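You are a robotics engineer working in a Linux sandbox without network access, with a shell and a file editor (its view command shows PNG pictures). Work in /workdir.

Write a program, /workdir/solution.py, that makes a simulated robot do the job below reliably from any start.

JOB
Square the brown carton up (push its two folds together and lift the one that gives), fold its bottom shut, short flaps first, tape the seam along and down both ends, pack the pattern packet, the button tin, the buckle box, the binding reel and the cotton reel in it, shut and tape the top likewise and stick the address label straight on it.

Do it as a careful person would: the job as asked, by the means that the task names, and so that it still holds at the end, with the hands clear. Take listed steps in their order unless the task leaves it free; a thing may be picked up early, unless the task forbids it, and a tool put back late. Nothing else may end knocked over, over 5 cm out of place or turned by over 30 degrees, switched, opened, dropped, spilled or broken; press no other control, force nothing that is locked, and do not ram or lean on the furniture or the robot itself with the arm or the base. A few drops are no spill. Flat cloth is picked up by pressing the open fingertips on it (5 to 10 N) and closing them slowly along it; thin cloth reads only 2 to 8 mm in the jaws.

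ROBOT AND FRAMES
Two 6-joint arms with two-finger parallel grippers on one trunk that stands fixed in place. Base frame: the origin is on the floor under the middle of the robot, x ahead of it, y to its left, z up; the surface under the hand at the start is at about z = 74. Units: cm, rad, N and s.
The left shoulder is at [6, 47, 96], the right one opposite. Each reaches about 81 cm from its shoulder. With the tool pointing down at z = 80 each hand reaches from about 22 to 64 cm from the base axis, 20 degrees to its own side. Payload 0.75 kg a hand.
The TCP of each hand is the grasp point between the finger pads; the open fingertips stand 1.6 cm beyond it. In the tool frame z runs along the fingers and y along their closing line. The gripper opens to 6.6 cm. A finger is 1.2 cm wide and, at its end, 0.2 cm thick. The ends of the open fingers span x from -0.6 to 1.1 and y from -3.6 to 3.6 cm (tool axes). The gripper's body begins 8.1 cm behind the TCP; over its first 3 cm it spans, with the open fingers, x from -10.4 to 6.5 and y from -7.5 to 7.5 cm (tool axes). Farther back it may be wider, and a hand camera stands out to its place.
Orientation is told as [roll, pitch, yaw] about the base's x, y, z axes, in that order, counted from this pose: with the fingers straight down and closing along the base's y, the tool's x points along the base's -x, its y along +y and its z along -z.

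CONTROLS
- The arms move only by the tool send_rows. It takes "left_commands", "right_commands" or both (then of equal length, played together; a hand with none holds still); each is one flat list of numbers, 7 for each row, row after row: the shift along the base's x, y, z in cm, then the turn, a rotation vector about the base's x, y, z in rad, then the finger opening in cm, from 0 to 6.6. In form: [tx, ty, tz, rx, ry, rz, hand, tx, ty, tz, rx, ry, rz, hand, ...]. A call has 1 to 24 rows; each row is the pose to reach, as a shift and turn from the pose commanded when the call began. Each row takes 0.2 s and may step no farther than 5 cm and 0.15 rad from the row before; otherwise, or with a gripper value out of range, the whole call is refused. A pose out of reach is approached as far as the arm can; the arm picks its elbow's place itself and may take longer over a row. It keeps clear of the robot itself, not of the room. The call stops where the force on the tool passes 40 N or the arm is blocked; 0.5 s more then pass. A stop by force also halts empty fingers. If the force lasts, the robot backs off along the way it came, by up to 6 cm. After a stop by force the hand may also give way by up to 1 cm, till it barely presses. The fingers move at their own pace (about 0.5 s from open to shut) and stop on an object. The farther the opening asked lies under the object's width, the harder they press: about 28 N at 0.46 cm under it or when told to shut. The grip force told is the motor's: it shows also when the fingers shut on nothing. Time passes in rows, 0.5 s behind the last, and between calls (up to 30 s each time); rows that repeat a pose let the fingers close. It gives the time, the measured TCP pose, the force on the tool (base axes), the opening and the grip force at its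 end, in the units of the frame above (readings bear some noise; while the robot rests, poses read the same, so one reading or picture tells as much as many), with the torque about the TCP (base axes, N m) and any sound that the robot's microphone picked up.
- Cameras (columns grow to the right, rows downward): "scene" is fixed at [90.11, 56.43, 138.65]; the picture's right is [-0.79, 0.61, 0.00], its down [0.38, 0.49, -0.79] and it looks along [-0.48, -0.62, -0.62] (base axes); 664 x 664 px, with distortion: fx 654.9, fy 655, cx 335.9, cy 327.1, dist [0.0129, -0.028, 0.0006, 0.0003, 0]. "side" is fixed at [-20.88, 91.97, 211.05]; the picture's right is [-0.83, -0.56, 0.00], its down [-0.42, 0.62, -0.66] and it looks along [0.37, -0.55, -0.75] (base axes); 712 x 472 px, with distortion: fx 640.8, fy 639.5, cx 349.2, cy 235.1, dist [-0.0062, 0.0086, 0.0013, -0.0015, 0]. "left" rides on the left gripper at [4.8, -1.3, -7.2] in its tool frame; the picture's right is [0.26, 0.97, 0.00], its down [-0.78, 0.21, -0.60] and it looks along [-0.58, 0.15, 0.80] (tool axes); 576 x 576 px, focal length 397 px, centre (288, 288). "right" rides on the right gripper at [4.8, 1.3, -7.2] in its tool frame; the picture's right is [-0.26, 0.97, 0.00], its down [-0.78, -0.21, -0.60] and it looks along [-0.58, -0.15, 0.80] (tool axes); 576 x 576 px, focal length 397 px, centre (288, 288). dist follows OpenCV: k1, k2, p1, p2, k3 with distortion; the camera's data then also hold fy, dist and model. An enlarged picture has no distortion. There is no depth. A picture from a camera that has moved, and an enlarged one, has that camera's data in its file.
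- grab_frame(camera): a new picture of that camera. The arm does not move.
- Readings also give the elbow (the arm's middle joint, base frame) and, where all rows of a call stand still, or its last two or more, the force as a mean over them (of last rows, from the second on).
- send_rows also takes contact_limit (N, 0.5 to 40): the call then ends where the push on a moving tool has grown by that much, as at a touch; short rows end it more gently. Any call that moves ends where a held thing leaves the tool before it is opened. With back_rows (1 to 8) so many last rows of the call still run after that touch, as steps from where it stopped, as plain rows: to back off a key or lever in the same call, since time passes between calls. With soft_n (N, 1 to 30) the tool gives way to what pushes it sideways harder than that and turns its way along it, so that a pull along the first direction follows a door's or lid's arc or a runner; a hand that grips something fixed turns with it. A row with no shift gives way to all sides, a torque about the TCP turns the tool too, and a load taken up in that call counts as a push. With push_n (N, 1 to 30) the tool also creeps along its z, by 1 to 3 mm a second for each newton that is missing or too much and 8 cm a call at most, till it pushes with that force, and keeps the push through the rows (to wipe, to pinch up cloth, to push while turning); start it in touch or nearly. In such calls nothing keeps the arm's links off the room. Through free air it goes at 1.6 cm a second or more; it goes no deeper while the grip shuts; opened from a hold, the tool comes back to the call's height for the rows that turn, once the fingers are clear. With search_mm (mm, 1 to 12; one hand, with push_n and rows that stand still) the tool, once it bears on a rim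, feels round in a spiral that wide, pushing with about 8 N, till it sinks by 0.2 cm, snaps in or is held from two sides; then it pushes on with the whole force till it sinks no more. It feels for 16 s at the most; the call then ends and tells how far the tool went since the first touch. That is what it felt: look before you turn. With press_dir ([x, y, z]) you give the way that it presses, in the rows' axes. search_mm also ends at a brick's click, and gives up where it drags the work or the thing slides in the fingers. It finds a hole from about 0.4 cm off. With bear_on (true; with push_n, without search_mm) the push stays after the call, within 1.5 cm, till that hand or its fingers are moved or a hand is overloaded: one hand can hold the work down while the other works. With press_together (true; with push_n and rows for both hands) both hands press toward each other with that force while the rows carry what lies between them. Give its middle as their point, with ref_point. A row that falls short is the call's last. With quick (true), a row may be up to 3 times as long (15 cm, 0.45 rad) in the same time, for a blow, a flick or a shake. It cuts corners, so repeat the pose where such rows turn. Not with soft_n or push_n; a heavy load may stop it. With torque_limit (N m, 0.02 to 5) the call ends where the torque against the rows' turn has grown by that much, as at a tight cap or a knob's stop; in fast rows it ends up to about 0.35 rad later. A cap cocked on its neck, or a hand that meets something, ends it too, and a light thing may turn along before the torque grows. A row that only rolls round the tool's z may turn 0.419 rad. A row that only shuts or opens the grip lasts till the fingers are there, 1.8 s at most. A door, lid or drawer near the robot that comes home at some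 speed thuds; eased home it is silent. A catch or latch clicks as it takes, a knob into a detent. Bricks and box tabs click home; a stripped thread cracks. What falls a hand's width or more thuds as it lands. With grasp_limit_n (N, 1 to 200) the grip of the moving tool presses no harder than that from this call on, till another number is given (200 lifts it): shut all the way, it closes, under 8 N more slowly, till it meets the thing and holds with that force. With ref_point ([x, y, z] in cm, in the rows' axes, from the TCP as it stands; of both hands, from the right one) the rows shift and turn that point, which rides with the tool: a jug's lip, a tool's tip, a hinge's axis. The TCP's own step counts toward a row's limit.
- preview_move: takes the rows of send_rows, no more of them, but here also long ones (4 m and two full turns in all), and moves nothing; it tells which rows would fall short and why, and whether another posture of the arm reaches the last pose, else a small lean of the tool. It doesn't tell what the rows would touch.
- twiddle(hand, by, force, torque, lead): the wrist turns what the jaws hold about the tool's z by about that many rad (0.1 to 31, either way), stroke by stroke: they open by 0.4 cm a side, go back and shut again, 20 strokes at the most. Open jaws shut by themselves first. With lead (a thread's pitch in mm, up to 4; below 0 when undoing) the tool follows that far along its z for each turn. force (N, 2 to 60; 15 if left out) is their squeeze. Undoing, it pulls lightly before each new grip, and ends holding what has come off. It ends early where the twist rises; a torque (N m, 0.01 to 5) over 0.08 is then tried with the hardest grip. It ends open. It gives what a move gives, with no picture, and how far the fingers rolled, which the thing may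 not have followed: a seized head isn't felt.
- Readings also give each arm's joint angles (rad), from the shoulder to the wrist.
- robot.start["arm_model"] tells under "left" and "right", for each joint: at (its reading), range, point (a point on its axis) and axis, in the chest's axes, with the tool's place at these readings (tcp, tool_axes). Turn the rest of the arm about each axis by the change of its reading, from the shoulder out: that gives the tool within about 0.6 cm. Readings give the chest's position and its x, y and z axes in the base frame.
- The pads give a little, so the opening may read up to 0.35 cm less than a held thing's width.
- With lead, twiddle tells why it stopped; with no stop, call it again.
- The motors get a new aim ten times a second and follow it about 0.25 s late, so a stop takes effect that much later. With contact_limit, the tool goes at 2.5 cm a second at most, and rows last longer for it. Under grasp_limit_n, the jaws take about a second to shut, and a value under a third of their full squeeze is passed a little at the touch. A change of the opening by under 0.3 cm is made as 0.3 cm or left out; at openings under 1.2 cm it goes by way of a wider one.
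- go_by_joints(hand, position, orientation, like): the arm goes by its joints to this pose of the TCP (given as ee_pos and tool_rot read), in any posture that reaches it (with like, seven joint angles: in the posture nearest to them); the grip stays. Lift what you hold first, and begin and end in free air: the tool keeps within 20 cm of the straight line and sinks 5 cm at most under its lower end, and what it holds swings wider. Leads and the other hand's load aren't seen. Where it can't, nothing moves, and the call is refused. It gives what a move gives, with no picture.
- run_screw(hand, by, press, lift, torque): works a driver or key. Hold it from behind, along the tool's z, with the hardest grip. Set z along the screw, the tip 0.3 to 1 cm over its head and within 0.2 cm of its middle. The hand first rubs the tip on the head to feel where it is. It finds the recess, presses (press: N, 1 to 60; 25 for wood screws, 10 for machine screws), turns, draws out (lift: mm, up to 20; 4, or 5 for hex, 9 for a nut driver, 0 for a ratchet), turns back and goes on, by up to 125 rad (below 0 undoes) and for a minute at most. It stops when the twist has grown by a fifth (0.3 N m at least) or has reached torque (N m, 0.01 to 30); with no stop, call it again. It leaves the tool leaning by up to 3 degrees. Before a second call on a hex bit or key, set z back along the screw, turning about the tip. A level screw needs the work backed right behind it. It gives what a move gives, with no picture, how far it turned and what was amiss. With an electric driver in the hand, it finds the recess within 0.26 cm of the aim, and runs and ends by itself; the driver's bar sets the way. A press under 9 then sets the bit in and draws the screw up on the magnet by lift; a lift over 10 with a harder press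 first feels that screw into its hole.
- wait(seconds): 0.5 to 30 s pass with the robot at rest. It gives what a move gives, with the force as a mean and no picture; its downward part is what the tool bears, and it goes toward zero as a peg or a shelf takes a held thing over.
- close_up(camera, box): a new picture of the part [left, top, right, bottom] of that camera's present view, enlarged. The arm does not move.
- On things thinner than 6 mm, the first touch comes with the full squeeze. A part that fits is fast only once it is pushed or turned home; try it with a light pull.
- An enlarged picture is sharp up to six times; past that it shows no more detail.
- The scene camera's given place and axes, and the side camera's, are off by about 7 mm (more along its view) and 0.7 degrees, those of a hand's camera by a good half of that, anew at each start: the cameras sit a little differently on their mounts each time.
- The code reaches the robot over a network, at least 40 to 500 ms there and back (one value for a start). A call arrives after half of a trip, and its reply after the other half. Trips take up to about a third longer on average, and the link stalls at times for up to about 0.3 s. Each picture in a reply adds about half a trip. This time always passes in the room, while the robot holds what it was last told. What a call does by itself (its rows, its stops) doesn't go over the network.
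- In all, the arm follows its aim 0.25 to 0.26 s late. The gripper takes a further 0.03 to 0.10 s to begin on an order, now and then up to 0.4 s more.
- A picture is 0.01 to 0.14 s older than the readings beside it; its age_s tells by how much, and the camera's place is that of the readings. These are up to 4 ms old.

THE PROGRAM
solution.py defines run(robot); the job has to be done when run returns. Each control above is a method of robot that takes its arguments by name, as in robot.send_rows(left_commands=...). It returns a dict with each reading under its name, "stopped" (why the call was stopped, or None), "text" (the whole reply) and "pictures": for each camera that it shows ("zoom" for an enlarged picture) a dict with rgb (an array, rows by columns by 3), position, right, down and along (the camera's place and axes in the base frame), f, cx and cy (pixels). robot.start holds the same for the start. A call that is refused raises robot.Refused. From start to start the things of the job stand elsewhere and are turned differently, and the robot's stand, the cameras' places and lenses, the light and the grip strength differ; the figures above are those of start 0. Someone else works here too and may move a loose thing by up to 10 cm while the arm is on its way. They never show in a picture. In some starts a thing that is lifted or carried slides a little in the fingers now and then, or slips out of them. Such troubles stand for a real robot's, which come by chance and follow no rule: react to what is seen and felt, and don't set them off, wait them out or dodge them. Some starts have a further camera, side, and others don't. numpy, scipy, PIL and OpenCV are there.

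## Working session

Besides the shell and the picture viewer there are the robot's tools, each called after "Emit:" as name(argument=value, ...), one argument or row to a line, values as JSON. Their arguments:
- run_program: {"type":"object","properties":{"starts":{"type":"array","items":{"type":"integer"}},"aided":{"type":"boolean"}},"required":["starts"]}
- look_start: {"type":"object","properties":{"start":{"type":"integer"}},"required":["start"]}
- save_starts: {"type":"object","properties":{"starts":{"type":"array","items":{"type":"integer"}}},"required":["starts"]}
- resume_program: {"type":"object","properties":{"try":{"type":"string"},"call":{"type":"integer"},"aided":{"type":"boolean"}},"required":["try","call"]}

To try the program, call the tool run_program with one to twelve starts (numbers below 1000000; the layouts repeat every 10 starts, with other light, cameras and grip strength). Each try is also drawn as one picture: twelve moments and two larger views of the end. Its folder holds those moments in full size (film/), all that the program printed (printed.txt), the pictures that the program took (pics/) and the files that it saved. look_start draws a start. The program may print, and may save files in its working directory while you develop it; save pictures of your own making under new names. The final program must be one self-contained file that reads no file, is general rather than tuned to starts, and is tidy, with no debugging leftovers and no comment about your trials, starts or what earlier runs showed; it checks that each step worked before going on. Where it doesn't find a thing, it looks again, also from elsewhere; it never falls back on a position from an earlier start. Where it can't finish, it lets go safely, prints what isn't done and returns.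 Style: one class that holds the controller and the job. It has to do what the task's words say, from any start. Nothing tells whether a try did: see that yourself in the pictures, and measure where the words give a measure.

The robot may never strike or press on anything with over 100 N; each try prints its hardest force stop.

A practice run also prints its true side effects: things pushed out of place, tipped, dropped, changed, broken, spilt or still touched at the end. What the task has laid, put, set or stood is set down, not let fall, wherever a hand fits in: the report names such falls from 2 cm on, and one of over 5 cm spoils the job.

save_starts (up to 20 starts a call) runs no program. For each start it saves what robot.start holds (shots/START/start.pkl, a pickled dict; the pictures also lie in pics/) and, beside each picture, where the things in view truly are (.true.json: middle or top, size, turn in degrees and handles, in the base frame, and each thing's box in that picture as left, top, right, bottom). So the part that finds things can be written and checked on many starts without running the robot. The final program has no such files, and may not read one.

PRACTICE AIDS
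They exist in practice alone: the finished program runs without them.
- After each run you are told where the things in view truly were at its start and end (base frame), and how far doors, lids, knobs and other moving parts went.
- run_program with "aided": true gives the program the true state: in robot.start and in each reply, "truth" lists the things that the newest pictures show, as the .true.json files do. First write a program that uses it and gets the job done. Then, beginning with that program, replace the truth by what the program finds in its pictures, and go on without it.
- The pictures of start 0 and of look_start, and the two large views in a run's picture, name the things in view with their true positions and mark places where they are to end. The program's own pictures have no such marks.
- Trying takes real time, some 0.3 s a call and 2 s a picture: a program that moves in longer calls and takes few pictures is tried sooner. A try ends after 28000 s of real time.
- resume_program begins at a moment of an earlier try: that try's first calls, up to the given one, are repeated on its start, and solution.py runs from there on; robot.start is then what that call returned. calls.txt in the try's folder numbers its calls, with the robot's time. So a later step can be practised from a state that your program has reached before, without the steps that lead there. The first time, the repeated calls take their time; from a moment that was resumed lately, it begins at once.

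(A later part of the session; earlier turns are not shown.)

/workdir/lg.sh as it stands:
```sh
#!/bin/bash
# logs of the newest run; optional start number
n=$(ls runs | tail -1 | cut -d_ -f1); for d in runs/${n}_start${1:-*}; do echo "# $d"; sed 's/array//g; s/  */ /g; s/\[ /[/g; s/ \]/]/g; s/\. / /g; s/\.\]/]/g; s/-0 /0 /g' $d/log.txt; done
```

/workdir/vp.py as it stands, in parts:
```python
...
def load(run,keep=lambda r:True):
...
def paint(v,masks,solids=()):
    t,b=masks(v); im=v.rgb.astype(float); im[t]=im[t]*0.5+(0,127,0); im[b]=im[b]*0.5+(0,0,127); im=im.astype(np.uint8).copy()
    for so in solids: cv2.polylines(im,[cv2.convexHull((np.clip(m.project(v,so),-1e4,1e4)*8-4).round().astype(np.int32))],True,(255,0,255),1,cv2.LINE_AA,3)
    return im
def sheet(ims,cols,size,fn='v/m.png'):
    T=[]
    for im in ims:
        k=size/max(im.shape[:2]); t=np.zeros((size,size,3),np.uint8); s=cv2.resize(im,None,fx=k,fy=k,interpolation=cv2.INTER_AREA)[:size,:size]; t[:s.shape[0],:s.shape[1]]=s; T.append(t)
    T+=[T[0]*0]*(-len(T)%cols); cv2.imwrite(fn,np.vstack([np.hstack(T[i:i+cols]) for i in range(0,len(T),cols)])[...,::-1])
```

```bash
cd /workdir; export PYTHONPATH=/workdir:$PYTHONPATH; for s in 140 150 130 160 122 153 157 168; do echo "--- $s"; ./lg.sh $s | grep -E "gun err" | sed -n '3,5p' | cut -c1-120; done; cat > t56.py <<'E'
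from vp import *
import sys
from solution import *
ims=[]
for s in sys.argv[2:]:
    R=load(f'{sys.argv[1]}_start{s}',lambda r:r['tag']=='shape' and len(r['x'])==3)
    r=R[1]
    im=cv2.imread(f"runs/{sys.argv[1]}_start{s}/fit_{r['n']:04d}.jpg")[...,::-1]
    ims+= [im[:,:480],paint(r['views'][0],gun_masks)]+[im[:,480:960]]+[paint(r['views'][1],gun_masks)]
sheet(ims,4,330)
E
python3 t56.py 069 140 150 130
```

```text
--- 140
#166 fit [44.9 0.1 -0.3] v3 0.15 L23 gun err[-1 -0.5 1] tilt 18/10 yaw 3.0
#171 fit [44.3 0.2 -0.4] v3 0.13 L20 gun err[-0.7 -0.3 1.6] tilt 88/98 yaw 112.0
#209 fit [48 -0.3 0.7] v3 0.17 L26 gun err[-1 -0.4 -0] tilt 14/8 yaw 0.0
--- 150
#168 fit [53.3 -0.1 0.7] v3 0.09 L51 gun err[-0.4 -0.6 -0.5] tilt 10/8 yaw 2.0
#173 fit [50 -0.7 0.5] v3 0.13 L25 gun err[0.6 0.5 0.8] tilt 85/91 yaw 145.0
#215 fit [53.5 -0.3 0.4] v3 0.09 L46 gun err[-0.4 -0.4 -0.2] tilt 9/7 yaw 1.0
--- 130
#171 fit [55.9 0 -0] v3 0.06 L51 gun err[-0.6 -0.6 -0] tilt 7/8 yaw 3.0
#176 fit [56.2 -0.3 -0] v3 0.06 L48 gun err[-0.1 0.3 0.7] tilt 89/89 yaw 156.0
#216 fit [55.4 -0.4 0.1] v3 0.09 L47 gun err[-0.6 -0.4 0.2] tilt 7/6 yaw -1.0
--- 160
#180 fit [52.4 -0.3 0.5] v3 0.05 L42 gun err[-0.6 -0.7 -0.6] tilt 11/9 yaw 3.0
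#185 fit [54.9 -1.2 -0.6] v3 0.12 L28 gun err[0.5 0.1 0.9] tilt 91/91 yaw 148.0
#226 fit [51.1 -0.5 -0.1] v3 0.10 L32 gun err[-0.9 -0.1 0.4] tilt 11/8 yaw -2.0
--- 122
#168 fit [49.1 0.1 -0.5] v3 0.03 L41 gun err[0.3 0.4 0] tilt 14/16 yaw 6.0
#173 fit [47.6 -0.3 -0.4] v3 0.12 L39 gun err[0.1 -0.4 -0.6] tilt 87/87 yaw 164.0
#212 fit [51.3 -0.3 -0.3] v3 0.11 L45 gun err[0.2 0.7 0.2] tilt 11/10 yaw 1.0
--- 153
#165 fit [50.7 -0.1 0.4] v3 0.10 L30 gun err[-0.2 -0.6 -0.3] tilt 12/9 yaw 12.0
#170 fit [54.6 -0.5 -0.5] v3 0.11 L30 gun err[0.2 0.5 1] tilt 93/93 yaw 133.0
#209 fit [52.4 -0.5 0.1] v3 0.09 L23 gun err[-0.3 -0.3 0.1] tilt 9/7 yaw 9.0
--- 157
#165 fit [51.8 0.1 -0.1] v3 0.05 L37 gun err[-0.6 -0.2 0] tilt 11/10 yaw 9.0
#170 fit [55.5 -0.1 -0.6] v3 0.11 L32 gun err[-0.1 -0.3 0.3] tilt 92/90 yaw 148.0
#210 fit [53.5 -0.5 -0.2] v3 0.08 L35 gun err[-0.4 0.1 0.3] tilt 8/8 yaw 6.0
--- 168
#167 fit [52.8 0 0.2] v3 0.09 L47 gun err[-0.6 -0.1 -0.3] tilt 10/9 yaw 13.0
#172 fit [54.7 -0.3 -0.5] v3 0.11 L35 gun err[0.2 -0.1 0.5] tilt 91/91 yaw 146.0
#212 fit [51.6 -0.5 0] v3 0.14 L38 gun err[-0.5 0.2 0.3] tilt 10/8 yaw 8.0
```

View /workdir/v/m.png

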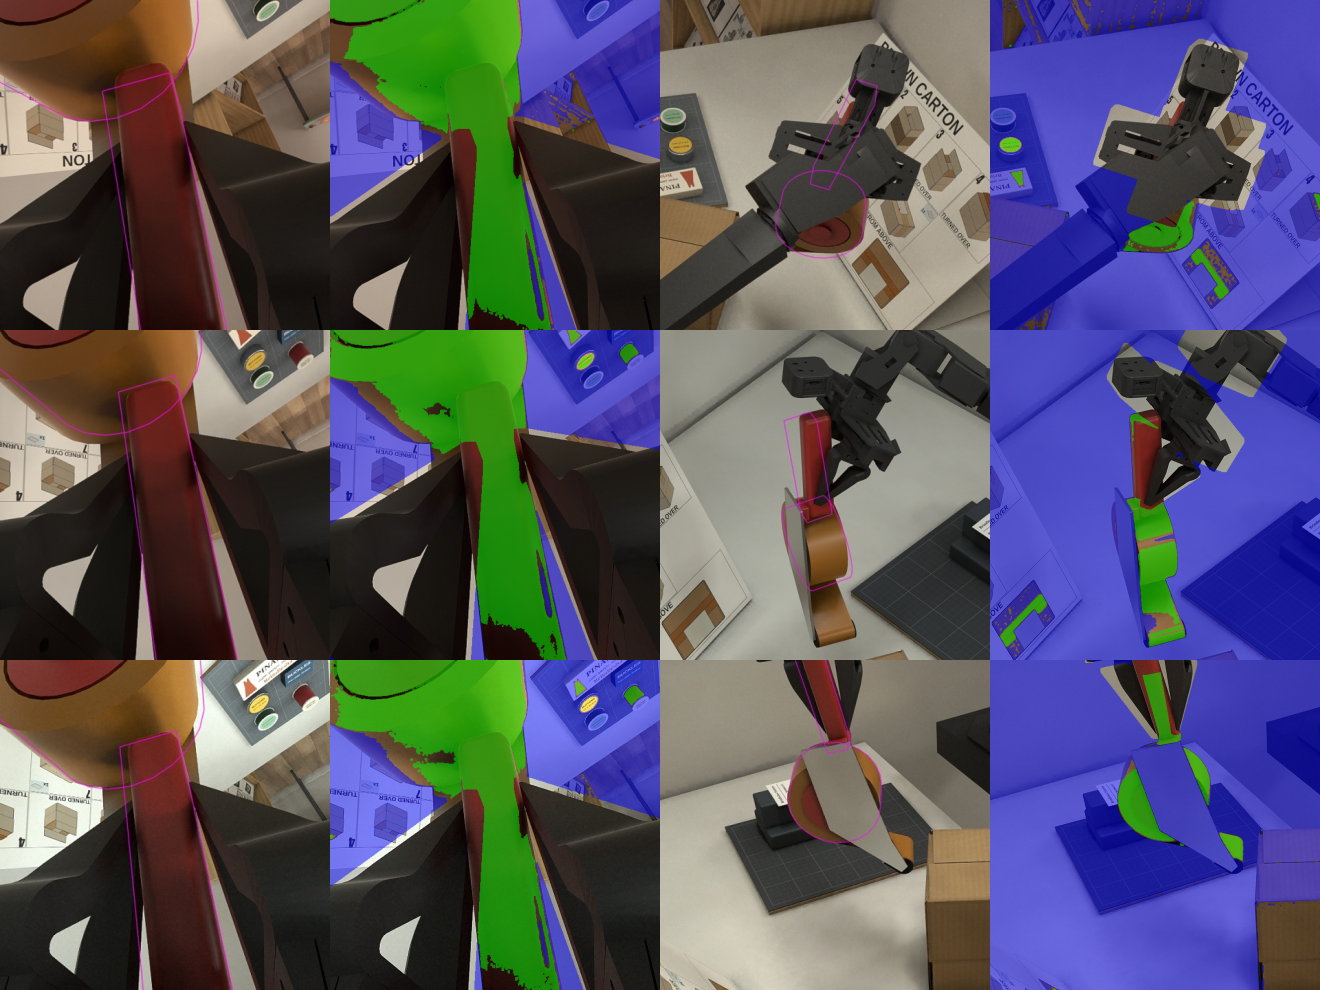

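```bash
cd /workdir; export PYTHONPATH=/workdir:$PYTHONPATH; ./lg.sh 160 | sed -n '1,/tape the bottom/p' | cut -c1-210 | tail -48; cat src/30_square.py
```

```text
== #40 square the carton up t71 real142
#42 search tape gun [46.5 -40.5 5] 0.63
#44 fit [40.5 -3.2 82.7] v2 0.00 L94 
#44 gaps [40.5 -3.2 82.7] 2.1 -> [39.7 -2.8 82.7] 1.0 gun [46.5 -40.5 5]
#51 fit [39.9 -2.9 83.5] v2 0.00 L91 
#51 gaps [39.9 -2.9 83.5] 1.2 -> [39.5 -2.9 82.3] 1.1 gun [46.5 -40.5 5]
#54 fit [39.9 -2.9 83.5] v2 0.00 L77 err[-0.2 -0.2 -0.2 -0.4 0] th=2 C[39.2 -10.1 74.8] y84
#56 landed 74.14 74.06 12.7 21.6
#60 lifted 0.42 0.77 36.92 36.07
#63 over le[0.6 0.9 -0.1]F[-11 21 4] re[0.6 -0.8 0.4]F[-6 -17 11] th=135 C[39.8 -9.1 91] y83
#67 free le[0 0 -0.1]F[7 -4 -4] re[0 -0.1 -0.2]F[6 3 -2] th=68 C[40.1 -4.3 81.3] y84
#70 fit [40.2 -2 83.5 68.7] v2 0.00 L99 
#74 pinched le[0.1 0.1 -0.2]F[0 0 -6] re[0 -0.1 0.3]F[0 1 -2] th=68 B[b-6] C[38.9 -4.2 83.3] y85 TILT78
#76 up le[0.4 0.1 0.7]F[1 -2 3] re[0.1 -0.1 0.3]F[2 0 -1] th=74 C[36.9 -2.2 86.9] y101
#81 fit [36.5 -2.5 100 106.4 0.7 1.2 -0.3 -2] v2 0.00 L135 err[-0.3 -0.2 0 0 0.7] th=74 C[36.7 -2.3 86.6] y100
== #81 fold the bottom shut t142 real293
#84 anchor gap 0.25
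#86 fit [36.1 -2.5 99.8 106 0.7 1.7 0.3 -2.6] v2 0.00 L84 err[-0.6 -0.2 0 -1.1 0.3] th=74 T[f2] C[36.7 -2.3 86.7] y101
#90 30 le[0 0.1 -0.2]F[-1 4 1] re[0.1 -0.3 -0.1]F[-4 -10 -1] th=90 B[r33] T[f2] C[36.6 -0.2 86.7] y101
#92 90 le[1.7 0.9 -0.2]F[4 5 1] re[-0.7 0.5 1.8]F[-6 -7 19] th=84 B[f-3 b-12 r73] C[38.5 0.8 86.6] y106
 !! #93 fold_short:1077 stopped in row 6 (right hand): the force on the tool passed its limit at 44 N (the reading
#94 over le[2.6 1.1 -0.2]F[2 -2 3] re[0 0 0]F[-5 -5 2] th=86 B[f-2 b-8 r77] C[39.2 1.1 86.7] y105
#96 let le[2.3 1 -0.2]F[0 -1 0] re[0.2 0 -0.1]F[0 0 -4] th=88 B[b-4 r46] T[f-2] C[38.9 0.9 86.6] y104
#100 fit [38.6 0.7 103 92.3 -3.7 1 -1.3 36.4] v2 0.02 L66 err[-0.3 -0.3 0 -0.9 0.5] th=88 B[b-4 r46] T[f-2] C[38.9 0.9 86.6] y104
#104 30 le[2.3 1 -0.2]F[-1 -1 1] re[-0.7 0.6 -0.1]F[-7 -6 -1] th=88 B[b-4 r46] T[f-2] C[39 1 86.6] y104
#106 90 le[3.3 1.6 -0.3]F[4 0 0] re[-0.7 0.6 1.4]F[-4 -4 16] th=86 B[f-2 b-9 r78] C[40 1.8 86.6] y106
#108 over le[3.2 1.4 -0.2]F[4 0 0] re[-0.4 0.5 0.3]F[-2 6 10] th=87 B[f-2 b-4 r128] C[39.9 1.4 86.6] y104
#110 let le[2.8 1.3 -0.2]F[1 0 1] re[0 0 -0.2]F[0 -1 -4] th=86 B[b-4 r70] T[f2] C[39.7 1.2 86.9] y104
#113 fit [39.3 0.8 103.5 94.4 -3.3 1.3 -1.9 59.5] v2 0.00 L70 err[-0.4 -0.4 -0.3 -0.9 0.5] th=86 B[b-4 r70] T[f2] C[39.7 1.2 86.9] y104
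#117 fit [39.7 0.9 103.8 94.4 -3.8 1.8 -0.7 59.4] v2 0.00 L101 err[-0.2 -0.4 0 -0.6 0.5] th=86 B[b-4 r70] C[40 1.3 86.6] y104
#120 anchor gap 0.25
#122 fit [39.8 0.9 103.8 94.7 -3.9 2.1 0.3 59.4] v2 0.00 L71 err[-0.3 -0.4 0 -0.6 0.8] th=86 B[b-4 r70] C[40.1 1.3 86.6] y104
#127 30 le[0.1 -0.1 -0]F[-6 10 0] re[0.1 0 0]F[2 0 5] th=86 B[b-4 l29 r70] C[40.1 1.2 86.5] y104
#129 90 le[-0.5 -0.6 0.3]F[0 -3 6] re[0.6 -0.2 0]F[1 0 3] th=91 B[f-2 b-4 l88 r66] C[40.7 1.2 86.6] y101
#131 over le[-0.1 -0.8 0.6]F[4 -9 12] re[0.5 -0.2 -0.1]F[2 0 4] th=92 B[f-2 b-4 l130 r66] T[l2] C[40.7 1.3 86.6] y101
#133 let le[-0.1 -0.2 0]F[0 -1 -5] re[0.5 -0.2 0]F[1 -1 5] th=87 B[f-2 b-4 l72 r66] C[40.6 0.7 86.5] y101
#136 fit [40.4 0.4 101.1 94 -4 66.3 -0.2 59.4] v2 0.00 L63 err[-0.2 -0.3 -0.1 -0.2 0.9] th=87 B[f-2 b-4 l72 r66] C[40.6 0.7 86.7] y101
#141 fit [38.4 -5.4 148.1 92.4 -4.4 68.8 -0.7 60] v2 0.03 L80 err[0 -0.5 0 -0.7 -0.5] th=87 B[b-4 l72 r66] C[38.5 -4.9 86.6] y149
#146 49 le[0 0.3 -0.4]F[-3 11 4] re[0 -0.2 -0.3]F[1 0 7] th=87 B[f2 b44 l90 r103] C[38.3 -5.3 86.9] y150
#149 fit [38 -5.6 148.7 94.1 53.4 90.8 -3.5 85] v2 0.03 L55 err[-0.3 -0.1 -0.1 -1 1.6] th=88 B[b44 l89 r89] C[38.3 -5.4 86.7] y150
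#152 near 0.4 le[-0.2 0.1 -0.6]F[1 12 2] re[0.6 -0.6 -0.1]F[-9 -13 1] th=87 B[f20 b47 l89 r89] C[38.8 -5.3 86.7] y153
#154 near 0.6 le[-0.2 0.1 -0.6]F[0 6 3] re[0.4 -0.5 -0.5]F[-8 -11 3] th=87 B[f57 b47 l89 r89] C[38.7 -5.4 86.7] y154
#156 near 0.8 le[-0.1 0.2 -0.7]F[-1 4 1] re[0.5 -0.3 0.2]F[4 -3 21] th=87 B[f90 b47 l90 r90] C[38.8 -5.3 86.6] y154
#158 off le[0.1 -0.1 -0.1]F[1 -8 -1] re[0.5 -0.1 0.2]F[3 0 21] th=87 B[f90 b25 l90 r90] T[b2] C[38.9 -5.1 86.6] y154
#161 far90 le[-0.3 -0.2 0.2]F[-4 2 24] re[0.6 -0.1 0.1]F[5 0 28] th=87 B[f90 b90 l90 r90] C[38.9 -5.1 86.6] y154
#164 held le[-0.8 -0.9 -0.1]F[-1 3 17] re[0.1 -0.2 -0.1]F[10 6 1] th=87 B[f90 b90 l90 r90] C[38.5 -5.8 86.6] y153
#166 fit [38 -6.2 152.5 94.3 91.2 90 90 90] v2 0.06 L35 err[-0.5 -0.3 0 -0.7 1.7] th=87 B[f90 b90 l90 r90] C[38.5 -5.8 86.6] y153
== #166 tape the bottom t254 real618

    # ---------------------------------------------------------------- squaring the carton

    @staticmethod
    def leaning(inward, lean, cube_inward=True):
        """Tool axes: fingers down, their tips leaning toward `inward`, closing across that direction."""
        z = inward * sind(lean) - UP * cosd(lean)
        return tool_axes(z, np.cross(inward, UP) * (1 if cube_inward else -1))

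    def sight_flat(self, hands=HANDS):
        """Look where the flat carton lies now: x, y and yaw."""
        place = self.locate(lying, [[*self.rim[:2], azimuth(self.along)]], [4, 4, 10], hands, 30)
        self.rim, self.along = vec(*place[:2], TABLE), heading(place[2])
        return place

    def crowding(self, place):
        """How badly the flat carton lies at a place: near the boards or the gun's roll, or with a long lever on an arm."""
        def beside(*spots):
            """Points given by how far they are along the carton and to either side of its middle line."""
            return vec(*place[:2], TABLE) + np.array([(a, side * b, 0) for a, b in spots for side in (-1, 1)]) @ turn(UP, place[2]).T

        left, right = LONG / 2, -LONG / 2 - WIDE
        edges = self.clearance(beside(*((a, b) for a in (left, right) for b in (4, 8, 12.5))))
        tips = self.clearance(beside((left + 2.3, 2.8), (right - 2.5, 2.8)))
        roll = np.linalg.norm(beside((right - 6.1, 1.5), (right - 6.1, 4.5))[:, :2] - self.gun[:2] - (turn(UP, self.gun[2]) @ ROLL)[:2], axis=1)
        levers = vec(*((place[:2] - SHOULDER[h][:2]) @ heading(place[2] - 90)[:2] for h in HANDS))
        return sum(weight * (np.maximum(lack, 0) ** 2).sum() for weight, lack in (
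            (4, 0.8 - edges), (1.2, 1.4 - tips), (1.5, ROLL_RADIUS + 1.3 - roll.min()), (0.06, levers - 39), (0.03, 28 - levers), (0.4, 38 - place[0])))

    def make_room(self):
        """Slide the flat carton to where a hand fits in beside each fold and both arms can push well."""
        self.gun = self.find(TAPE_GUN, "right", vec(42, -36, TABLE))
        steps = np.array([(x, y, 3 * yaw) for x in (-0.4, 0, 0.4) for y in (-0.4, 0, 0.4) for yaw in (-0.4, 0, 0.4)])
        for tries in range(3, -1, -1):
            place = better = self.sight_flat()
            while self.crowding(nearby := min(better + steps, key=lambda x: self.crowding(x) + 0.01 * np.abs(x - better).sum())) < self.crowding(better) - 0.03:
                better = nearby
            self.note(f"gaps {place} {self.crowding(place):.1f} -> {better} {self.crowding(better):.1f} gun {self.gun}")
            if self.crowding(place) - self.crowding(better) < 1 or not tries:
                return
            self.drag(place, place + (better - place) * 1.2)
            self.rim, self.along = vec(*better[:2], TABLE), heading(better[2])

    def drag(self, start, end):
        """Slide the flat carton from one place to another with the fingertips of both hands on top of it."""
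        def touch(place, height, press=0.0, pull=0.0):
            hands = []
            for a, side in ((7, 1), (-21, -1)):
                spot, first, last = (vec(*x[:2], TABLE + height) + heading(x[2]) * a for x in (place, start, end))
                force = (last - first) / (np.linalg.norm(last - first) + 0.5) * pull - UP * press
                hands.append((*at_tip(spot, self.leaning(-heading(place[2]) * side, 15), -EDGE), OPEN, force))
            return hands

        self.swing(**{h: goal[:3] for h, goal in zip(HANDS, touch(start, 7))})
        self.both([touch(start, 1.3)], 1.5)
        self.both([touch(start, 1, 6)] + [touch(start + (end - start) * f, 1, 6, 3) for f in (0.2, 0.4, 0.6, 0.8, 1)], 1.0)
        self.both([touch(end, 1.3), touch(end, 9)])
        self.park(*HANDS)

    def both(self, holds, step=4.0):
        return self.follow(step, left=[h[0] for h in holds], right=[h[1] for h in holds])

    def square_up(self, over=139):
        """Push the folds together, lift the right one and bend the tube past square."""
        def hold(angle, tilt, force, back=0.0):
            """Both hands with the carton opened by `angle` and its left corner raised by `tilt` about the edge on the table."""
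            shift = -left * np.interp(angle, [40, 90], [0, drift]) - UP * np.interp(angle, [40, 90], [0, 0.6])
            a = near + shift + LONG * (left * (cosd(tilt) - 1) + UP * sind(tilt)) + left * back
            b = far + shift + WIDE * (left * (1 - cosd(angle - tilt)) + UP * (sind(angle - tilt) - sind(2))) - left * back
            along = unit(b - a) * force
            return ((*at_tip(a, self.leaning(-left, max(22, angle - tilt - 37)), EDGE), SPREAD, along - UP * 2 * (angle < 15 and force > 0)),
                    (*at_tip(b, self.leaning(left, np.interp(angle, [2, 8, 90, 150], [16, 23, 30, 40])), EDGE), SPREAD, -along))

        def apart():
            return np.linalg.norm(self.tips("left", EDGE) - self.tips("right", EDGE))

        fold, left = self.rim + self.along * LONG / 2, self.along
        drift = np.clip(fold[1] - 19, np.clip(4 - self.clearance(fold + np.outer(range(-12, 13, 4), np.cross(left, UP))).min(), -4, 0), 11)
        stop, lifter = self.leaning(-left, 22), self.leaning(left, 16)
        near, far = fold + left * 1.9, fold - left * (LONG + WIDE + 2.1)
        self.swing(left=(*at_tip(near + UP * 9, stop, -EDGE), SPREAD), right=(*at_tip(far + UP * 9, lifter, -EDGE), SPREAD))
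        if np.linalg.norm(self.sight_flat(())[:2] - (fold - left * LONG / 2)[:2]) > 1:
            return
        self.move(left=at_tip(near + UP * 2, stop, -EDGE), right=at_tip(far + UP * 2, lifter, -EDGE))
        self.settle(*HANDS)
        self.land(left=at_tip(near, stop, -EDGE), right=at_tip(far, lifter, -EDGE))
        table = {h: self.tips(h, -EDGE)[2] for h in HANDS}
        self.note(f"landed {table['left']:.2f} {table['right']:.2f} {self.reply['left_wrist_force'][2]} {self.reply['right_wrist_force'][2]}")
        # The carton only gives if the fingertips' leading edges meet the folds just where their two layers join.
        for hover in ((0.05, 0.48), (0.1, 0.62), (0.0, 0.35)):
            for _ in range(2):
                self.move(**{h: self.shifted(h, UP * (table[h] + dz - self.tips(h, -EDGE)[2])) for h, dz in zip(HANDS, hover)})
            self.move(0.6, right=self.shifted("right", left * (apart() - LONG - WIDE + 1.0)))
            near, far, flat = self.tips("left", EDGE), self.tips("right", EDGE), apart()
            self.both([hold(a, 0, f) for a, f in [(2, 8), (3, 14), (5, 16), (8, 18), (11, 20), (14, 21), (17, 21), (20, 18), (23, 16), (26, 14)]], 1.5)
            self.note(f"lifted {near[2] - table['left']:.2f} {far[2] - table['right']:.2f} {flat:.2f} {apart():.2f}")
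            closer = flat - apart()
            if closer > 0.55:
                break
            self.both([hold(14, 0, 14), hold(5, 0, 12), hold(2, 0, 6), hold(2, 0, 0), hold(2, 0, 0, 0.7)], 1.5)
        if not 0.55 < closer < 3:
            for h in HANDS:
                self.adopt(h)
            self.move(**{h: self.shifted(h, UP * 8) for h in HANDS})
            return
        self.both([hold(a, 0, np.interp(a, [17, 38], [20, 5])) for a in range(29, 42, 3)] + [hold(a, (a - 42) * 0.66, 3) for a in range(46, 96, 5)])
        self.both([hold(a, (a - 42) * 0.66, 3) for a in np.linspace(96, over, 13)])
        self.note("over", fold - left * 22 + UP * 8)
        self.both([hold(a, t, 0) for a, t in zip(np.linspace(over, 92, 12), np.linspace((over - 42) * 0.66, 22, 12))])
        p, R = self.aim["right"]
        self.both([(hold(92, t, 0)[0], (p - left * out + UP * out / 2, R)) for t, out in ((20, 2), (17, 5), (14, 8))])
        self.follow(1.0, left=[self.shifted("left", left * 3), self.shifted("left", left * 5 + UP * 3)])
        self.note("free", fold - left * 22 + UP * 8)

    def square(self):
        """Open the flat carton into a tube and stand that on its top flaps."""
        for _ in range(4):
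            self.make_room()
            self.square_up()
            opened = (self.tips("left") - self.rim) @ self.along - LONG / 2 - 4
            self.park(*HANDS)
            guesses = [[*(self.rim + self.along * shift)[:2], azimuth(self.along), shear] for shift, shear in ((opened, 75), (0, 30), (0, 2))]
            x, y, yaw, shear = self.locate(lying, guesses, [4, 4, 10, 15], HANDS, 28)
            self.rim, self.along = vec(x, y, TABLE), heading(yaw)
            if shear > 12:
                break
        if shear < 50:
            raise Trouble("the carton does not stay open")
        # The tube shifts to the left as its flaps are folded, and must not meet a board then.
        swept = block(heading(100) * 2.5, turn(UP, 100), (LONG + 6, WIDE, 0))
        place = max((vec(39.5, -y, TABLE) for y in range(9)), key=lambda p: min(self.clearance(p + swept).min(), 1))
        self.stand_up(self.rim, self.along, shear, place, 100)
        self.sight(hands=HANDS, slack=3)

    def stand_up(self, base, along, angle, place, yaw):
        """Pinch the upper bottom flap of the lying tube and raise it until the tube stands on its top flaps."""
        axis, slant = np.cross(along, UP), UP * sind(angle) - along * cosd(angle)
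        centre, hinge = base + slant * WIDE / 2, base + slant * WIDE + UP * CARD * 1.5 - axis * HIGH / 2
        lever = UP * (WIDE + CARD) - axis * (HIGH + FLAP)

        def pinch(hinge, R, gap, back=0.0):
            z = R @ (axis * cosd(20) - along * sind(20))
            return hinge - R @ axis * 5.0 - z * back, tool_axes(z, R @ UP), gap

        self.blocks["carton"] = (centre, along, 13.5, 12.6, TABLE + 15.5)
        R = turn(along, 20)
        self.swing(left=pinch(hinge - UP * 0.8, R, OPEN, 7))
        self.move(2, left=pinch(hinge - UP * 0.8, R, OPEN))
        self.follow(left=[pinch(hinge + UP * dz, R, gap) for dz, gap in ((0, 5), (1, 3), (2, 0), (3, 0))])
        self.note("pinched", centre)
        path = []
        for f in np.linspace(0, 1, 15):
            R = turn(UP, (yaw - azimuth(along)) * f) @ turn(along, 20 + 70 * f)
            spot = hinge + (place + heading(yaw - 90) * WIDE / 2 - hinge) * f
            spot[2] = TABLE + (R @ lever)[2] + np.interp(f, [0, 0.8, 1], [2.5, 2.5, 1.6])
            path.append(pinch(spot, R, 0))
        self.follow(left=path)
        self.note("up", place + UP * 14)
        self.grip("left", 5)
        self.move(left=self.shifted("left", UP * 5 + heading(yaw) * 3 - heading(yaw - 90) * 2))
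        self.place(place + UP * (FLAP + HIGH + 0.1), yaw, 180 - angle + 8, [0] * 4)
        self.park("left")
```

```bash
cd /workdir; cat src/20_look.py src/40_turn.py
```

```text
    # ---------------------------------------------------------------- looking

    def seen(self, camera, picture):
        """A picture as a view from its camera's given place; a hand camera's is told in tool axes."""
        rgb, f, centre = picture["rgb"], picture["f"], vec(picture["cx"], picture["cy"])
        if "dist" in picture:
            lens = [np.array([[f, 0, centre[0]], [0, fy, centre[1]], [0, 0, 1]]) for fy in (picture["fy"], f)]
            rgb = cv2.undistort(rgb, lens[0], vec(*picture["dist"]), None, lens[1])
        light, red, yellow, self.white[camera] = tones(rgb, self.white.get(camera))
        axes = Rotation.from_matrix(np.transpose([picture["right"], picture["down"], picture["along"]])).as_matrix()
        view = SimpleNamespace(origin=vec(*picture["position"]), axes=axes, f=f, centre=centre, light=light, red=red, yellow=yellow)
        if camera in HANDS:
            view.joints = self.joints(camera) - self.offset[camera]
            if camera in self.lens:
                view.origin, view.axes = self.lens[camera].origin, self.lens[camera].axes
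            else:
                R = Rotation.from_euler("xyz", self.reply[camera + "_tool_rot"]).as_matrix() @ np.diag([-1.0, 1.0, -1.0])
                view.origin, view.axes = (view.origin - self.reply[camera + "_ee_pos"]) @ R, R.T @ axes
        return view

    def snap(self, camera, target=None, reach=20):
        """A new view; a fixed camera's is enlarged to what lies within reach of a target."""
        if camera in HANDS or target is None:
            return self.seen(camera, self.robot.grab_frame(camera=camera)["pictures"][camera])
        lens = self.lens[camera]
        half = min(reach * lens.f / np.linalg.norm(target - lens.origin), min(lens.size) / 2 - 1)
        middle = np.clip(project(lens, target), half, vec(*lens.size) - half)
        box = [int(x) for x in (*(middle - half), *(middle + half))]
        return self.seen(camera, self.robot.close_up(camera=camera, box=box)["pictures"]["zoom"])

    def view(self, camera, target=None, reach=20):
        """A new view from the camera's true place; what the hands hide is NaN."""
        view, solids = moved(self.snap(camera, target, reach), self.mount[camera]), []
        if camera in HANDS:
            view = carried(view, *self.pose(camera))
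        for hand in HANDS:
            p, R = self.pose(hand)
            body = [part.reshape(-1, 3) for part in np.split(OUTLINE.reshape(2, -1, 3), [4, 8, 13], axis=1)[1:] if hand != camera]
            solids += [p + part @ R.T for part in body + fingers(self.reply[hand + "_finger_gap"], 7)]
        hidden = grown(covered(view, solids), 9 if camera in HANDS else 4)
        view.light[hidden] = view.red[hidden] = view.yellow[hidden] = np.nan
        return view

    def outlooks(self, hand, target, near=24, far=42):
        """Poses within easy reach from which a hand's camera has a target in sight above the fingers, the nearest first."""
        lens, chance, poses = self.lens[hand], np.random.default_rng(0), []
        for _ in range(900):
            along = turn(heading(chance.uniform(0, 360)), chance.uniform(0, 42)) @ -UP
            right = unit(np.cross(heading(chance.uniform(0, 360)), along))
            R = turn(right, -chance.uniform(10, 22)) @ np.transpose([right, np.cross(along, right), along]) @ lens.axes.T
            p = target - along * chance.uniform(near, far) - R @ lens.origin
            q = postures(hand, p, R)[0]
            if stretch(hand, p, R) < 58 and room(q) > 0.25 and q[4] > 0.45 and abs(q[3]) < 1.3 and not self.headroom(hand, p, R):
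                poses.append((np.abs(q - self.planned[hand]).sum(), q))
        return [q for _, q in sorted(poses, key=lambda pose: pose[0])]

    @staticmethod
    def varied(postures, count):
        """The first of some postures, and those that differ most from the ones taken before."""
        taken = postures[:1]
        while 0 < len(taken) < count:
            taken.append(max(postures, key=lambda q: min(np.linalg.norm((q - other) * (3, 3, 3, 1.5, 1.5, 0.7)) for other in taken)))
        return taken

    def park(self, *hands):
        """Take hands up and aside, out of the way and out of the fixed cameras' sight."""
        self.swing(**{h: (vec(32, -MIRROR[h] * 52, 108), tool_axes(-UP, heading(90))) for h in hands})

    def find(self, sought, hand, around, reach=35):
        """Roughly where a thing lies and how it is turned, from the fixed cameras and, failing those, from a hand's."""
        views = [self.view(camera, around, reach) for camera in self.fixed]
        for tries, q in enumerate(self.varied(self.outlooks(hand, around, 30, 45), 5) + [None]):
            place, shown = search(views, sought, around, reach)
            self.note(f"search {sought.name} {place} {shown:.2f}")
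            if shown > max(0.4 - 0.1 * tries, 0.15):
                return place
            if q is not None:
                self.swing(**{hand: forward(hand, q)})
                views.append(self.view(hand))
        raise Trouble(f"the {sought.name} is not to be seen")

    def close_in(self, sought, hand, place, approach, cameras=()):
        """Bring a hand up to a thing until its camera shows the thing just where it is expected; gives x, y, yaw and height."""
        height = sought.shape.__defaults__
        for _ in range(6):
            approach(*place[:3])
            around = vec(*place[:2], sought.height)
            views = [self.view(camera, around) for camera in (hand, *cameras)]
            x, against, length = match(views, sought.masks, sought.shape, [[*place[:3], *height]], [3, 3, 15, 0.3], (1.2, 4, 12))
            if against > 0.25 or length < 6:
                self.park(hand)
                place = self.find(sought, hand, around, 25)
            elif np.linalg.norm((x - [*place[:3], 0]) * (1, 1, 0.1, 0)) > 2:
                place = x
            else:
                return x
        raise Trouble(f"the {sought.name} cannot be made out from close by")

    def still_there(self, sought, hand, place, cameras=()):
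        """Whether a thing still lies where it was seen, now that the hand is about to take it."""
        views = [self.view(camera, vec(*place[:2], sought.height)) for camera in (hand, *cameras)]
        x, against, length = match(views, sought.masks, sought.shape, [place], [1, 1, 5, 0.2], (1.2,))
        return against < 0.3 and length > 3 and np.linalg.norm(x[:2] - place[:2]) < 1.1

    def calibrate(self):
        """From many views of the flat carton, learn the errors of both arms and of all cameras, and where the table is free."""
        for _ in range(3):
            self.park(*HANDS)
            carton = self.find(FLAT_CARTON, "left", vec(42, 0, TABLE))
            middle, series = vec(*carton[:2], TABLE) - heading(carton[2]) * WIDE / 2, {}
            before = {camera: self.snap(camera, middle, 26) for camera in self.fixed}
            for hand in HANDS:
                series[hand] = []
                for q in sorted(self.varied(self.outlooks(hand, middle, 27), 7), key=lambda q: q[5]):
                    self.swing(**{hand: (*forward(hand, q), OPEN)})
                    series[hand].append(self.snap(hand))
                self.park(hand)
            carton, errors, against = arm_errors(series, carton)
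            mounts = {camera: camera_error([before[camera], self.snap(camera, middle, 26)], lying(*carton)) for camera in self.fixed}
            self.note(f"calibrated {carton} {against:.3f} {errors['left'][:6]} {errors['right'][:6]} {vec(*(100 * m[1] for m in mounts.values()))}")
            if against < 0.06 and min(doubt for _, doubt in mounts.values()) < 0.1:
                break
        else:
            raise Trouble("the views of the flat carton do not agree")
        self.fixed = [camera for camera in self.fixed if mounts[camera][1] < 0.1]
        self.mount.update({camera: mounts[camera][0] for camera in self.fixed})
        maps = []
        for hand in HANDS:
            self.offset[hand], self.mount[hand] = np.radians(errors[hand][:6]), errors[hand][6:]
            self.adopt(hand)
            for view in series[hand]:
                view = carried(moved(view, self.mount[hand]), *forward(hand, view.joints + self.offset[hand]))
                maps.append(overhead(view, (view.light > 0.6) | card_masks(view)[0], TABLE + 0.5))
        free = (np.nansum(maps, axis=0) > 0.35 * np.isfinite(maps).sum(axis=0)) | (GRID[..., 0] < 32)
        free = cleaned(~cleaned(~free), 6)
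        self.free = (distances(~free) - distances(free)) * STEP
        self.rim, self.along = vec(*carton[:2], TABLE), heading(carton[2])

    def clearance(self, points):
        """How far places on the table are from what lies on it beside the carton."""
        return mapped(self.free, points) - STEP / 2

    def locate(self, shape, guesses, spread, hands=(), reach=22):
        """Fit a shape of the carton to new pictures; the hands named go and look too if those leave a doubt."""
        middle = np.mean(shape(*guesses[0]), axis=(0, 1))
        views = [self.view(camera, middle, reach) for camera in self.fixed]
        looks = [(hand, q) for hand in hands for q in self.varied(self.outlooks(hand, middle, 34, 46), 2)]
        for hand, q in looks + [(None, None)]:
            x, against, length = match(views, card_masks, shape, guesses, spread, (2.5, 6, 14))
            if against < 0.1 and length > 25:
                return x
            if hand:
                self.swing(**{hand: forward(hand, q)})
                views.append(self.view(hand))
                self.park(hand)
        raise Trouble("the carton is not as it should be")

    def sight(self, flaps=None, hands=(), slack=2.0):
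        """Look where the standing carton is now; its upper flaps are about as told: far, left, near, right."""
        guess = [*self.rim[:2], azimuth(self.along), self.shear, *(self.flaps if flaps is None else flaps)]
        x = self.locate(standing(self.rim[2]), [guess], [slack, slack, 4 * slack, 5 * slack, 10, 10, 10, 10], hands)
        self.place(vec(*x[:2], self.rim[2]), x[2], x[3], x[4:])

    def place(self, rim, yaw, shear, flaps):
        """Keep in mind where the carton stands, and keep the hands' ways clear of it."""
        self.rim, self.along, self.shear, self.flaps = rim, heading(yaw), shear, vec(*flaps)
        lean = np.maximum(-sind(self.flaps), 0).reshape(2, 2).max(axis=0) * FLAP
        self.blocks["carton"] = (rim, self.along, LONG / 2 + lean[1] + abs(cosd(shear)) * WIDE / 2, WIDE / 2 + lean[0],
                                 rim[2] + FLAP * cosd(self.flaps).max())

    # ---------------------------------------------------------------- flaps

    @staticmethod
    def endwise(hand, out, lean, aside=0.0):
        """Tool axes: closing line along `out`, the hand leaning back toward `out` and by `aside` toward its camera."""
        camera = np.cross(out, UP) * MIRROR[hand]
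        return tool_axes(-UP - out * np.tan(np.radians(lean)) - camera * np.tan(np.radians(aside)), -out * MIRROR[hand])

    def near_hinge(self):
        """The middle of the crease of the long flap on the robot's side."""
        return self.rim + heading(azimuth(self.along) + 180 - self.shear) * WIDE / 2

    def anchor(self, hand):
        """Pinch the long flap on the robot's side."""
        own, roll = -self.along * MIRROR[hand], turn(self.along, self.flaps[2])
        hinge = self.near_hinge() + np.cross(UP, self.along) * CARD / 2
        R = roll @ tool_axes(-UP * cosd(25) - own * sind(25), np.cross(own, UP))
        spot = hinge + roll @ UP * 4.8 + own * 1.5
        self.swing(**{hand: (spot + roll @ UP * 5, R, OPEN)})
        self.move(2, **{hand: (spot, R)})
        self.grip(hand, 0)
        self.note(f"anchor gap {self.reply[hand + '_finger_gap']}")

    def fold_short(self, hand):
        """Fold in the short flap on a hand's side, starting next to the corner that is held; False if it jams."""
        out = -self.along * MIRROR[hand]
        side = np.cross(UP, out) * MIRROR[hand]
        corner = self.near_hinge() + out * LONG / 2 + np.cross(self.along, UP) * WIDE / 2 - UP * 0.4

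        def push(angle, clear=0.0, force=4.0):
            along, normal = UP * cosd(angle) - out * sind(angle), out * cosd(angle) + UP * sind(angle)
            R = self.endwise(hand, out, 28, np.interp(angle, [35, 90], [-12, 8]))
            spot = corner + side * np.interp(angle, [35, 80], [-5.8, 1.5]) + along * np.interp(angle, [30, 90], [6.2, 5.5])
            return (*at_tip(spot + normal * (CARD + clear), R), 0, -normal * force)

        self.swing(**{hand: push(0, 5, 0)[:3]})
        self.move(**{hand: push(0, 3, 0)})
        self.settle(hand)
        self.follow(1.5, **{hand: [push(0, 0, 0)] + [push(a) for a in (0, 10, 20, 30)]})
        self.note("30", corner)
        self.follow(1.5, **{hand: [push(a) for a in range(40, 91, 10)]})
        self.note("90", corner)
        folded = self.follow(1.5, **{hand: [push(a, 0, 6) for a in np.linspace(100, 135, 6)]})
        self.note("over", corner)
        self.follow(2, **{hand: [push(a, 0, 0) for a in (120, 100, 80, 60)] + [push(60, 9, 0)]})
        self.note("let", corner)
        return folded

    def fold_shorts(self):
        """Fold in both short flaps at once."""
        def push(angle, clear=0.0, force=0.0):
            return [self.on_flap(rim + out * LONG / 2 - UP * 0.4, out, angle, self.endwise(hand, out, 28), np.interp(angle, [30, 90], [6.2, 5.5]),
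                                 clear, force=force) for hand, out in zip(HANDS, (along, -along))]

        rim, along = self.rim, self.along
        self.swing(**{h: goal[:3] for h, goal in zip(HANDS, push(0, 4))})
        self.both([push(0)] + [push(a, 0, 4) for a in range(0, 91, 10)], 1.5)
        self.note("90", rim)
        self.both([push(a, 0, 6) for a in np.linspace(100, 130, 4)], 1.5)
        self.note("over", rim)
        self.both([push(a) for a in (120, 100, 80, 60)] + [push(60, 7)], 2)
        self.note("let", rim)

    def draw_round(self, place, yaw):
        """Slide the carton to a place and a direction by the flap that the right hand pinches."""
        (p, R), centre, along = self.aim["right"], self.rim, self.along
        turns = [(f, turn(UP, (yaw - azimuth(along)) * f)) for f in np.linspace(0, 1, 10)]
        self.follow(2, right=[(centre + (place - centre) * vec(f, f, 0) + T @ (p - centre) + UP * 0.2, T @ R) for f, T in turns])
        self.grip("right", 3.2)
        self.move(right=self.shifted("right", self.aim["right"][1][:, 2] * -7))
        self.place(vec(*place[:2], centre[2]), yaw, self.shear, self.flaps)

    def on_flap(self, hinge, out, angle, R, radius, clear=0.0, gap=0.0, force=0.0):
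        """Fingertips on the outer face of a flap that is folded in by `angle`."""
        along, normal = UP * cosd(angle) - out * sind(angle), out * cosd(angle) + UP * sind(angle)
        return (*at_tip(hinge + along * radius + normal * (CARD + clear), R), gap, -normal * force)

    def fold_long(self, splay=0.0):
        """Hold the short flaps flat and fold the long ones over them; the left hand stays on those, a finger on each."""
        rim, along, across = self.rim, self.along, np.cross(self.along, UP)
        hinge = rim + across * (WIDE + CARD) / 2 + along * 7.5
        seam = along

        def astride(angle, radius, gap, down=0.0, out=0.0, lever=0.0):
            roll = turn(seam, -angle)
            R = roll @ tool_axes(-seam * sind(48) - UP * cosd(48), np.cross(seam, UP))
            return (*at_tip(hinge + seam * out + roll @ UP * radius + across * lever * sind(splay), R), gap, -UP * down)

        def press(height, force=0.0):
            R = tool_axes(along * sind(34) - UP * cosd(34), -across)
            return (*at_tip(rim - along * 6.5 - across * 2.5 + UP * height, R), 0, -UP * force)

        def near(angle, clear=0.0, force=0.0):
            R = turn(along, -10) @ tool_axes(along * sind(33) - UP * cosd(33), -across)
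            return self.on_flap(rim - across * WIDE / 2 + along * 0.5, -across, angle, R, np.interp(angle, [50, 90], [6, 5.3]), clear, force=force)

        def far(angle, clear=0.0, force=0.0):
            R = turn(UP, 12) @ tool_axes(-along * sind(40) - UP * cosd(40), across)
            return self.on_flap(rim + across * WIDE / 2 + along * 6.7, across, angle, R, np.interp(angle, [50, 90], [6, 5.3]), clear, force=force)

        self.swing(right=press(8)[:3], left=astride(0, 7, OPEN, 0, 7, 7)[:3])
        self.move(2, right=press(4), left=astride(0, 4, OPEN, 0, 0, 5.5))
        self.follow(1.2, right=[press(4), press(3), press(-0.3, 5)], left=[astride(0, 4, 3.2, 0, 0, 4), astride(0, 3, 3.2, 0, 0, 1.5), astride(0, 0, 3.2, 6)])
        self.follow(1.5, left=[astride(a, a / 27, 3.2, 6) for a in (11, 22, 33)] + [astride(33, 1.6, gap, 4) for gap in (1.5, 0, 0)]
                    + [astride(a, 1.6, 0, 4) for a in (41, 49)])
        self.note("49", rim, 18)
        self.follow(right=[press(3), press(8.5)])
        self.sight([49, 85, -splay, 85])
        rim, along, across = self.rim, self.along, np.cross(self.along, UP)
        p, R, gap, _ = near(-splay, 3)
        self.follow(right=[(p + UP * 3, R, gap), (p, R), near(-splay)])
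        more = 0.0
        for angles in ((0, 10, 20), (30, 40, 50), (62, 76, 90)):
            forces = [np.interp(a, [0, 15, 90], [3, 6, 10]) + more for a in angles]
            self.follow(1.2, right=[near(a, 0, f) for a, f in zip(angles, forces)],
                        left=[(*astride(49, 1.6, 0)[:3], -UP * 4 - across * f * cosd(a)) for a, f in zip(angles, forces)])
            more = np.clip(more + 1.5 * (self.pose("left")[0] - self.aim["left"][0] + self.aim["right"][0] - self.pose("right")[0]) @ across, 0, 6)
            self.note(f"near {more:.1f}", rim, 18)
        self.follow(1.5, left=[astride(46, 2, 0), astride(33, 2, 0), astride(33, 2.5, 2), astride(30, 5, 2, 0, 7)])
        self.note("off", rim, 18)
        p, R, gap, _ = far(10, 3)
        self.follow(left=[(p + along * 7 + UP * 2, R, 0), (p, R)])
        angles = (15, 30, 45, 60, 75, 90)
        forces = np.interp(angles, [15, 45, 90], [1, 5, 11])
        self.follow(1.2, left=[far(a, 0, f) for a, f in zip(angles, forces)],
                    right=[(*near(90)[:3], -UP * 14 + across * f * cosd(a) / 2) for a, f in zip(angles, forces)])
        self.note("far90", rim, 18)
        p, R, _, force = far(90, 0, 11)
        tip = p + R[:, 2] * TIP
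        self.follow(1.0, left=[(*at_tip(tip, turn(along, roll) @ R, 0, gap / 2), gap, force * more)
                               for roll, gap, more in ((14, 0, 1), (14, 1.5, 1), (14, 3, 1), (14, 4.6, 1), (7, 4.6, 1.1), (0, 4.6, 1.3))])
        self.move(right=self.shifted("right", UP * 6 - along * 6 - across * 6))
        self.place(rim, azimuth(along), self.shear, [90] * 4)
        self.note("held", rim, 18)
        self.sight(hands=["right"])
        if self.flaps.min() < 70:
            raise Trouble("the flaps are not shut")

    def fold_bottom(self):
        """Fold the short flaps one by one while the other hand holds the tube, then the long ones."""
        for hand, other, flap in (("right", "left", 3), ("left", "right", 1)):
            self.anchor(other)
            self.sight()
            for _ in range(3):
                folded = self.fold_short(hand)
                self.park(hand)
                self.flaps[flap], self.shear = 66 if folded else 30, 92
                self.sight(hands=[hand])
                if folded and self.flaps[flap] > 35:
                    break
            else:
                raise Trouble("a short flap does not stay folded")
            if other == "left":
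                self.grip(other, 4)
                self.move(left=self.shifted(other, UP * 6 + self.along * 12))
                self.sight(hands=[hand])
        self.draw_round(vec(39, -5, 0), 146)
        self.sight(hands=["left"])
        self.fold_long()
```

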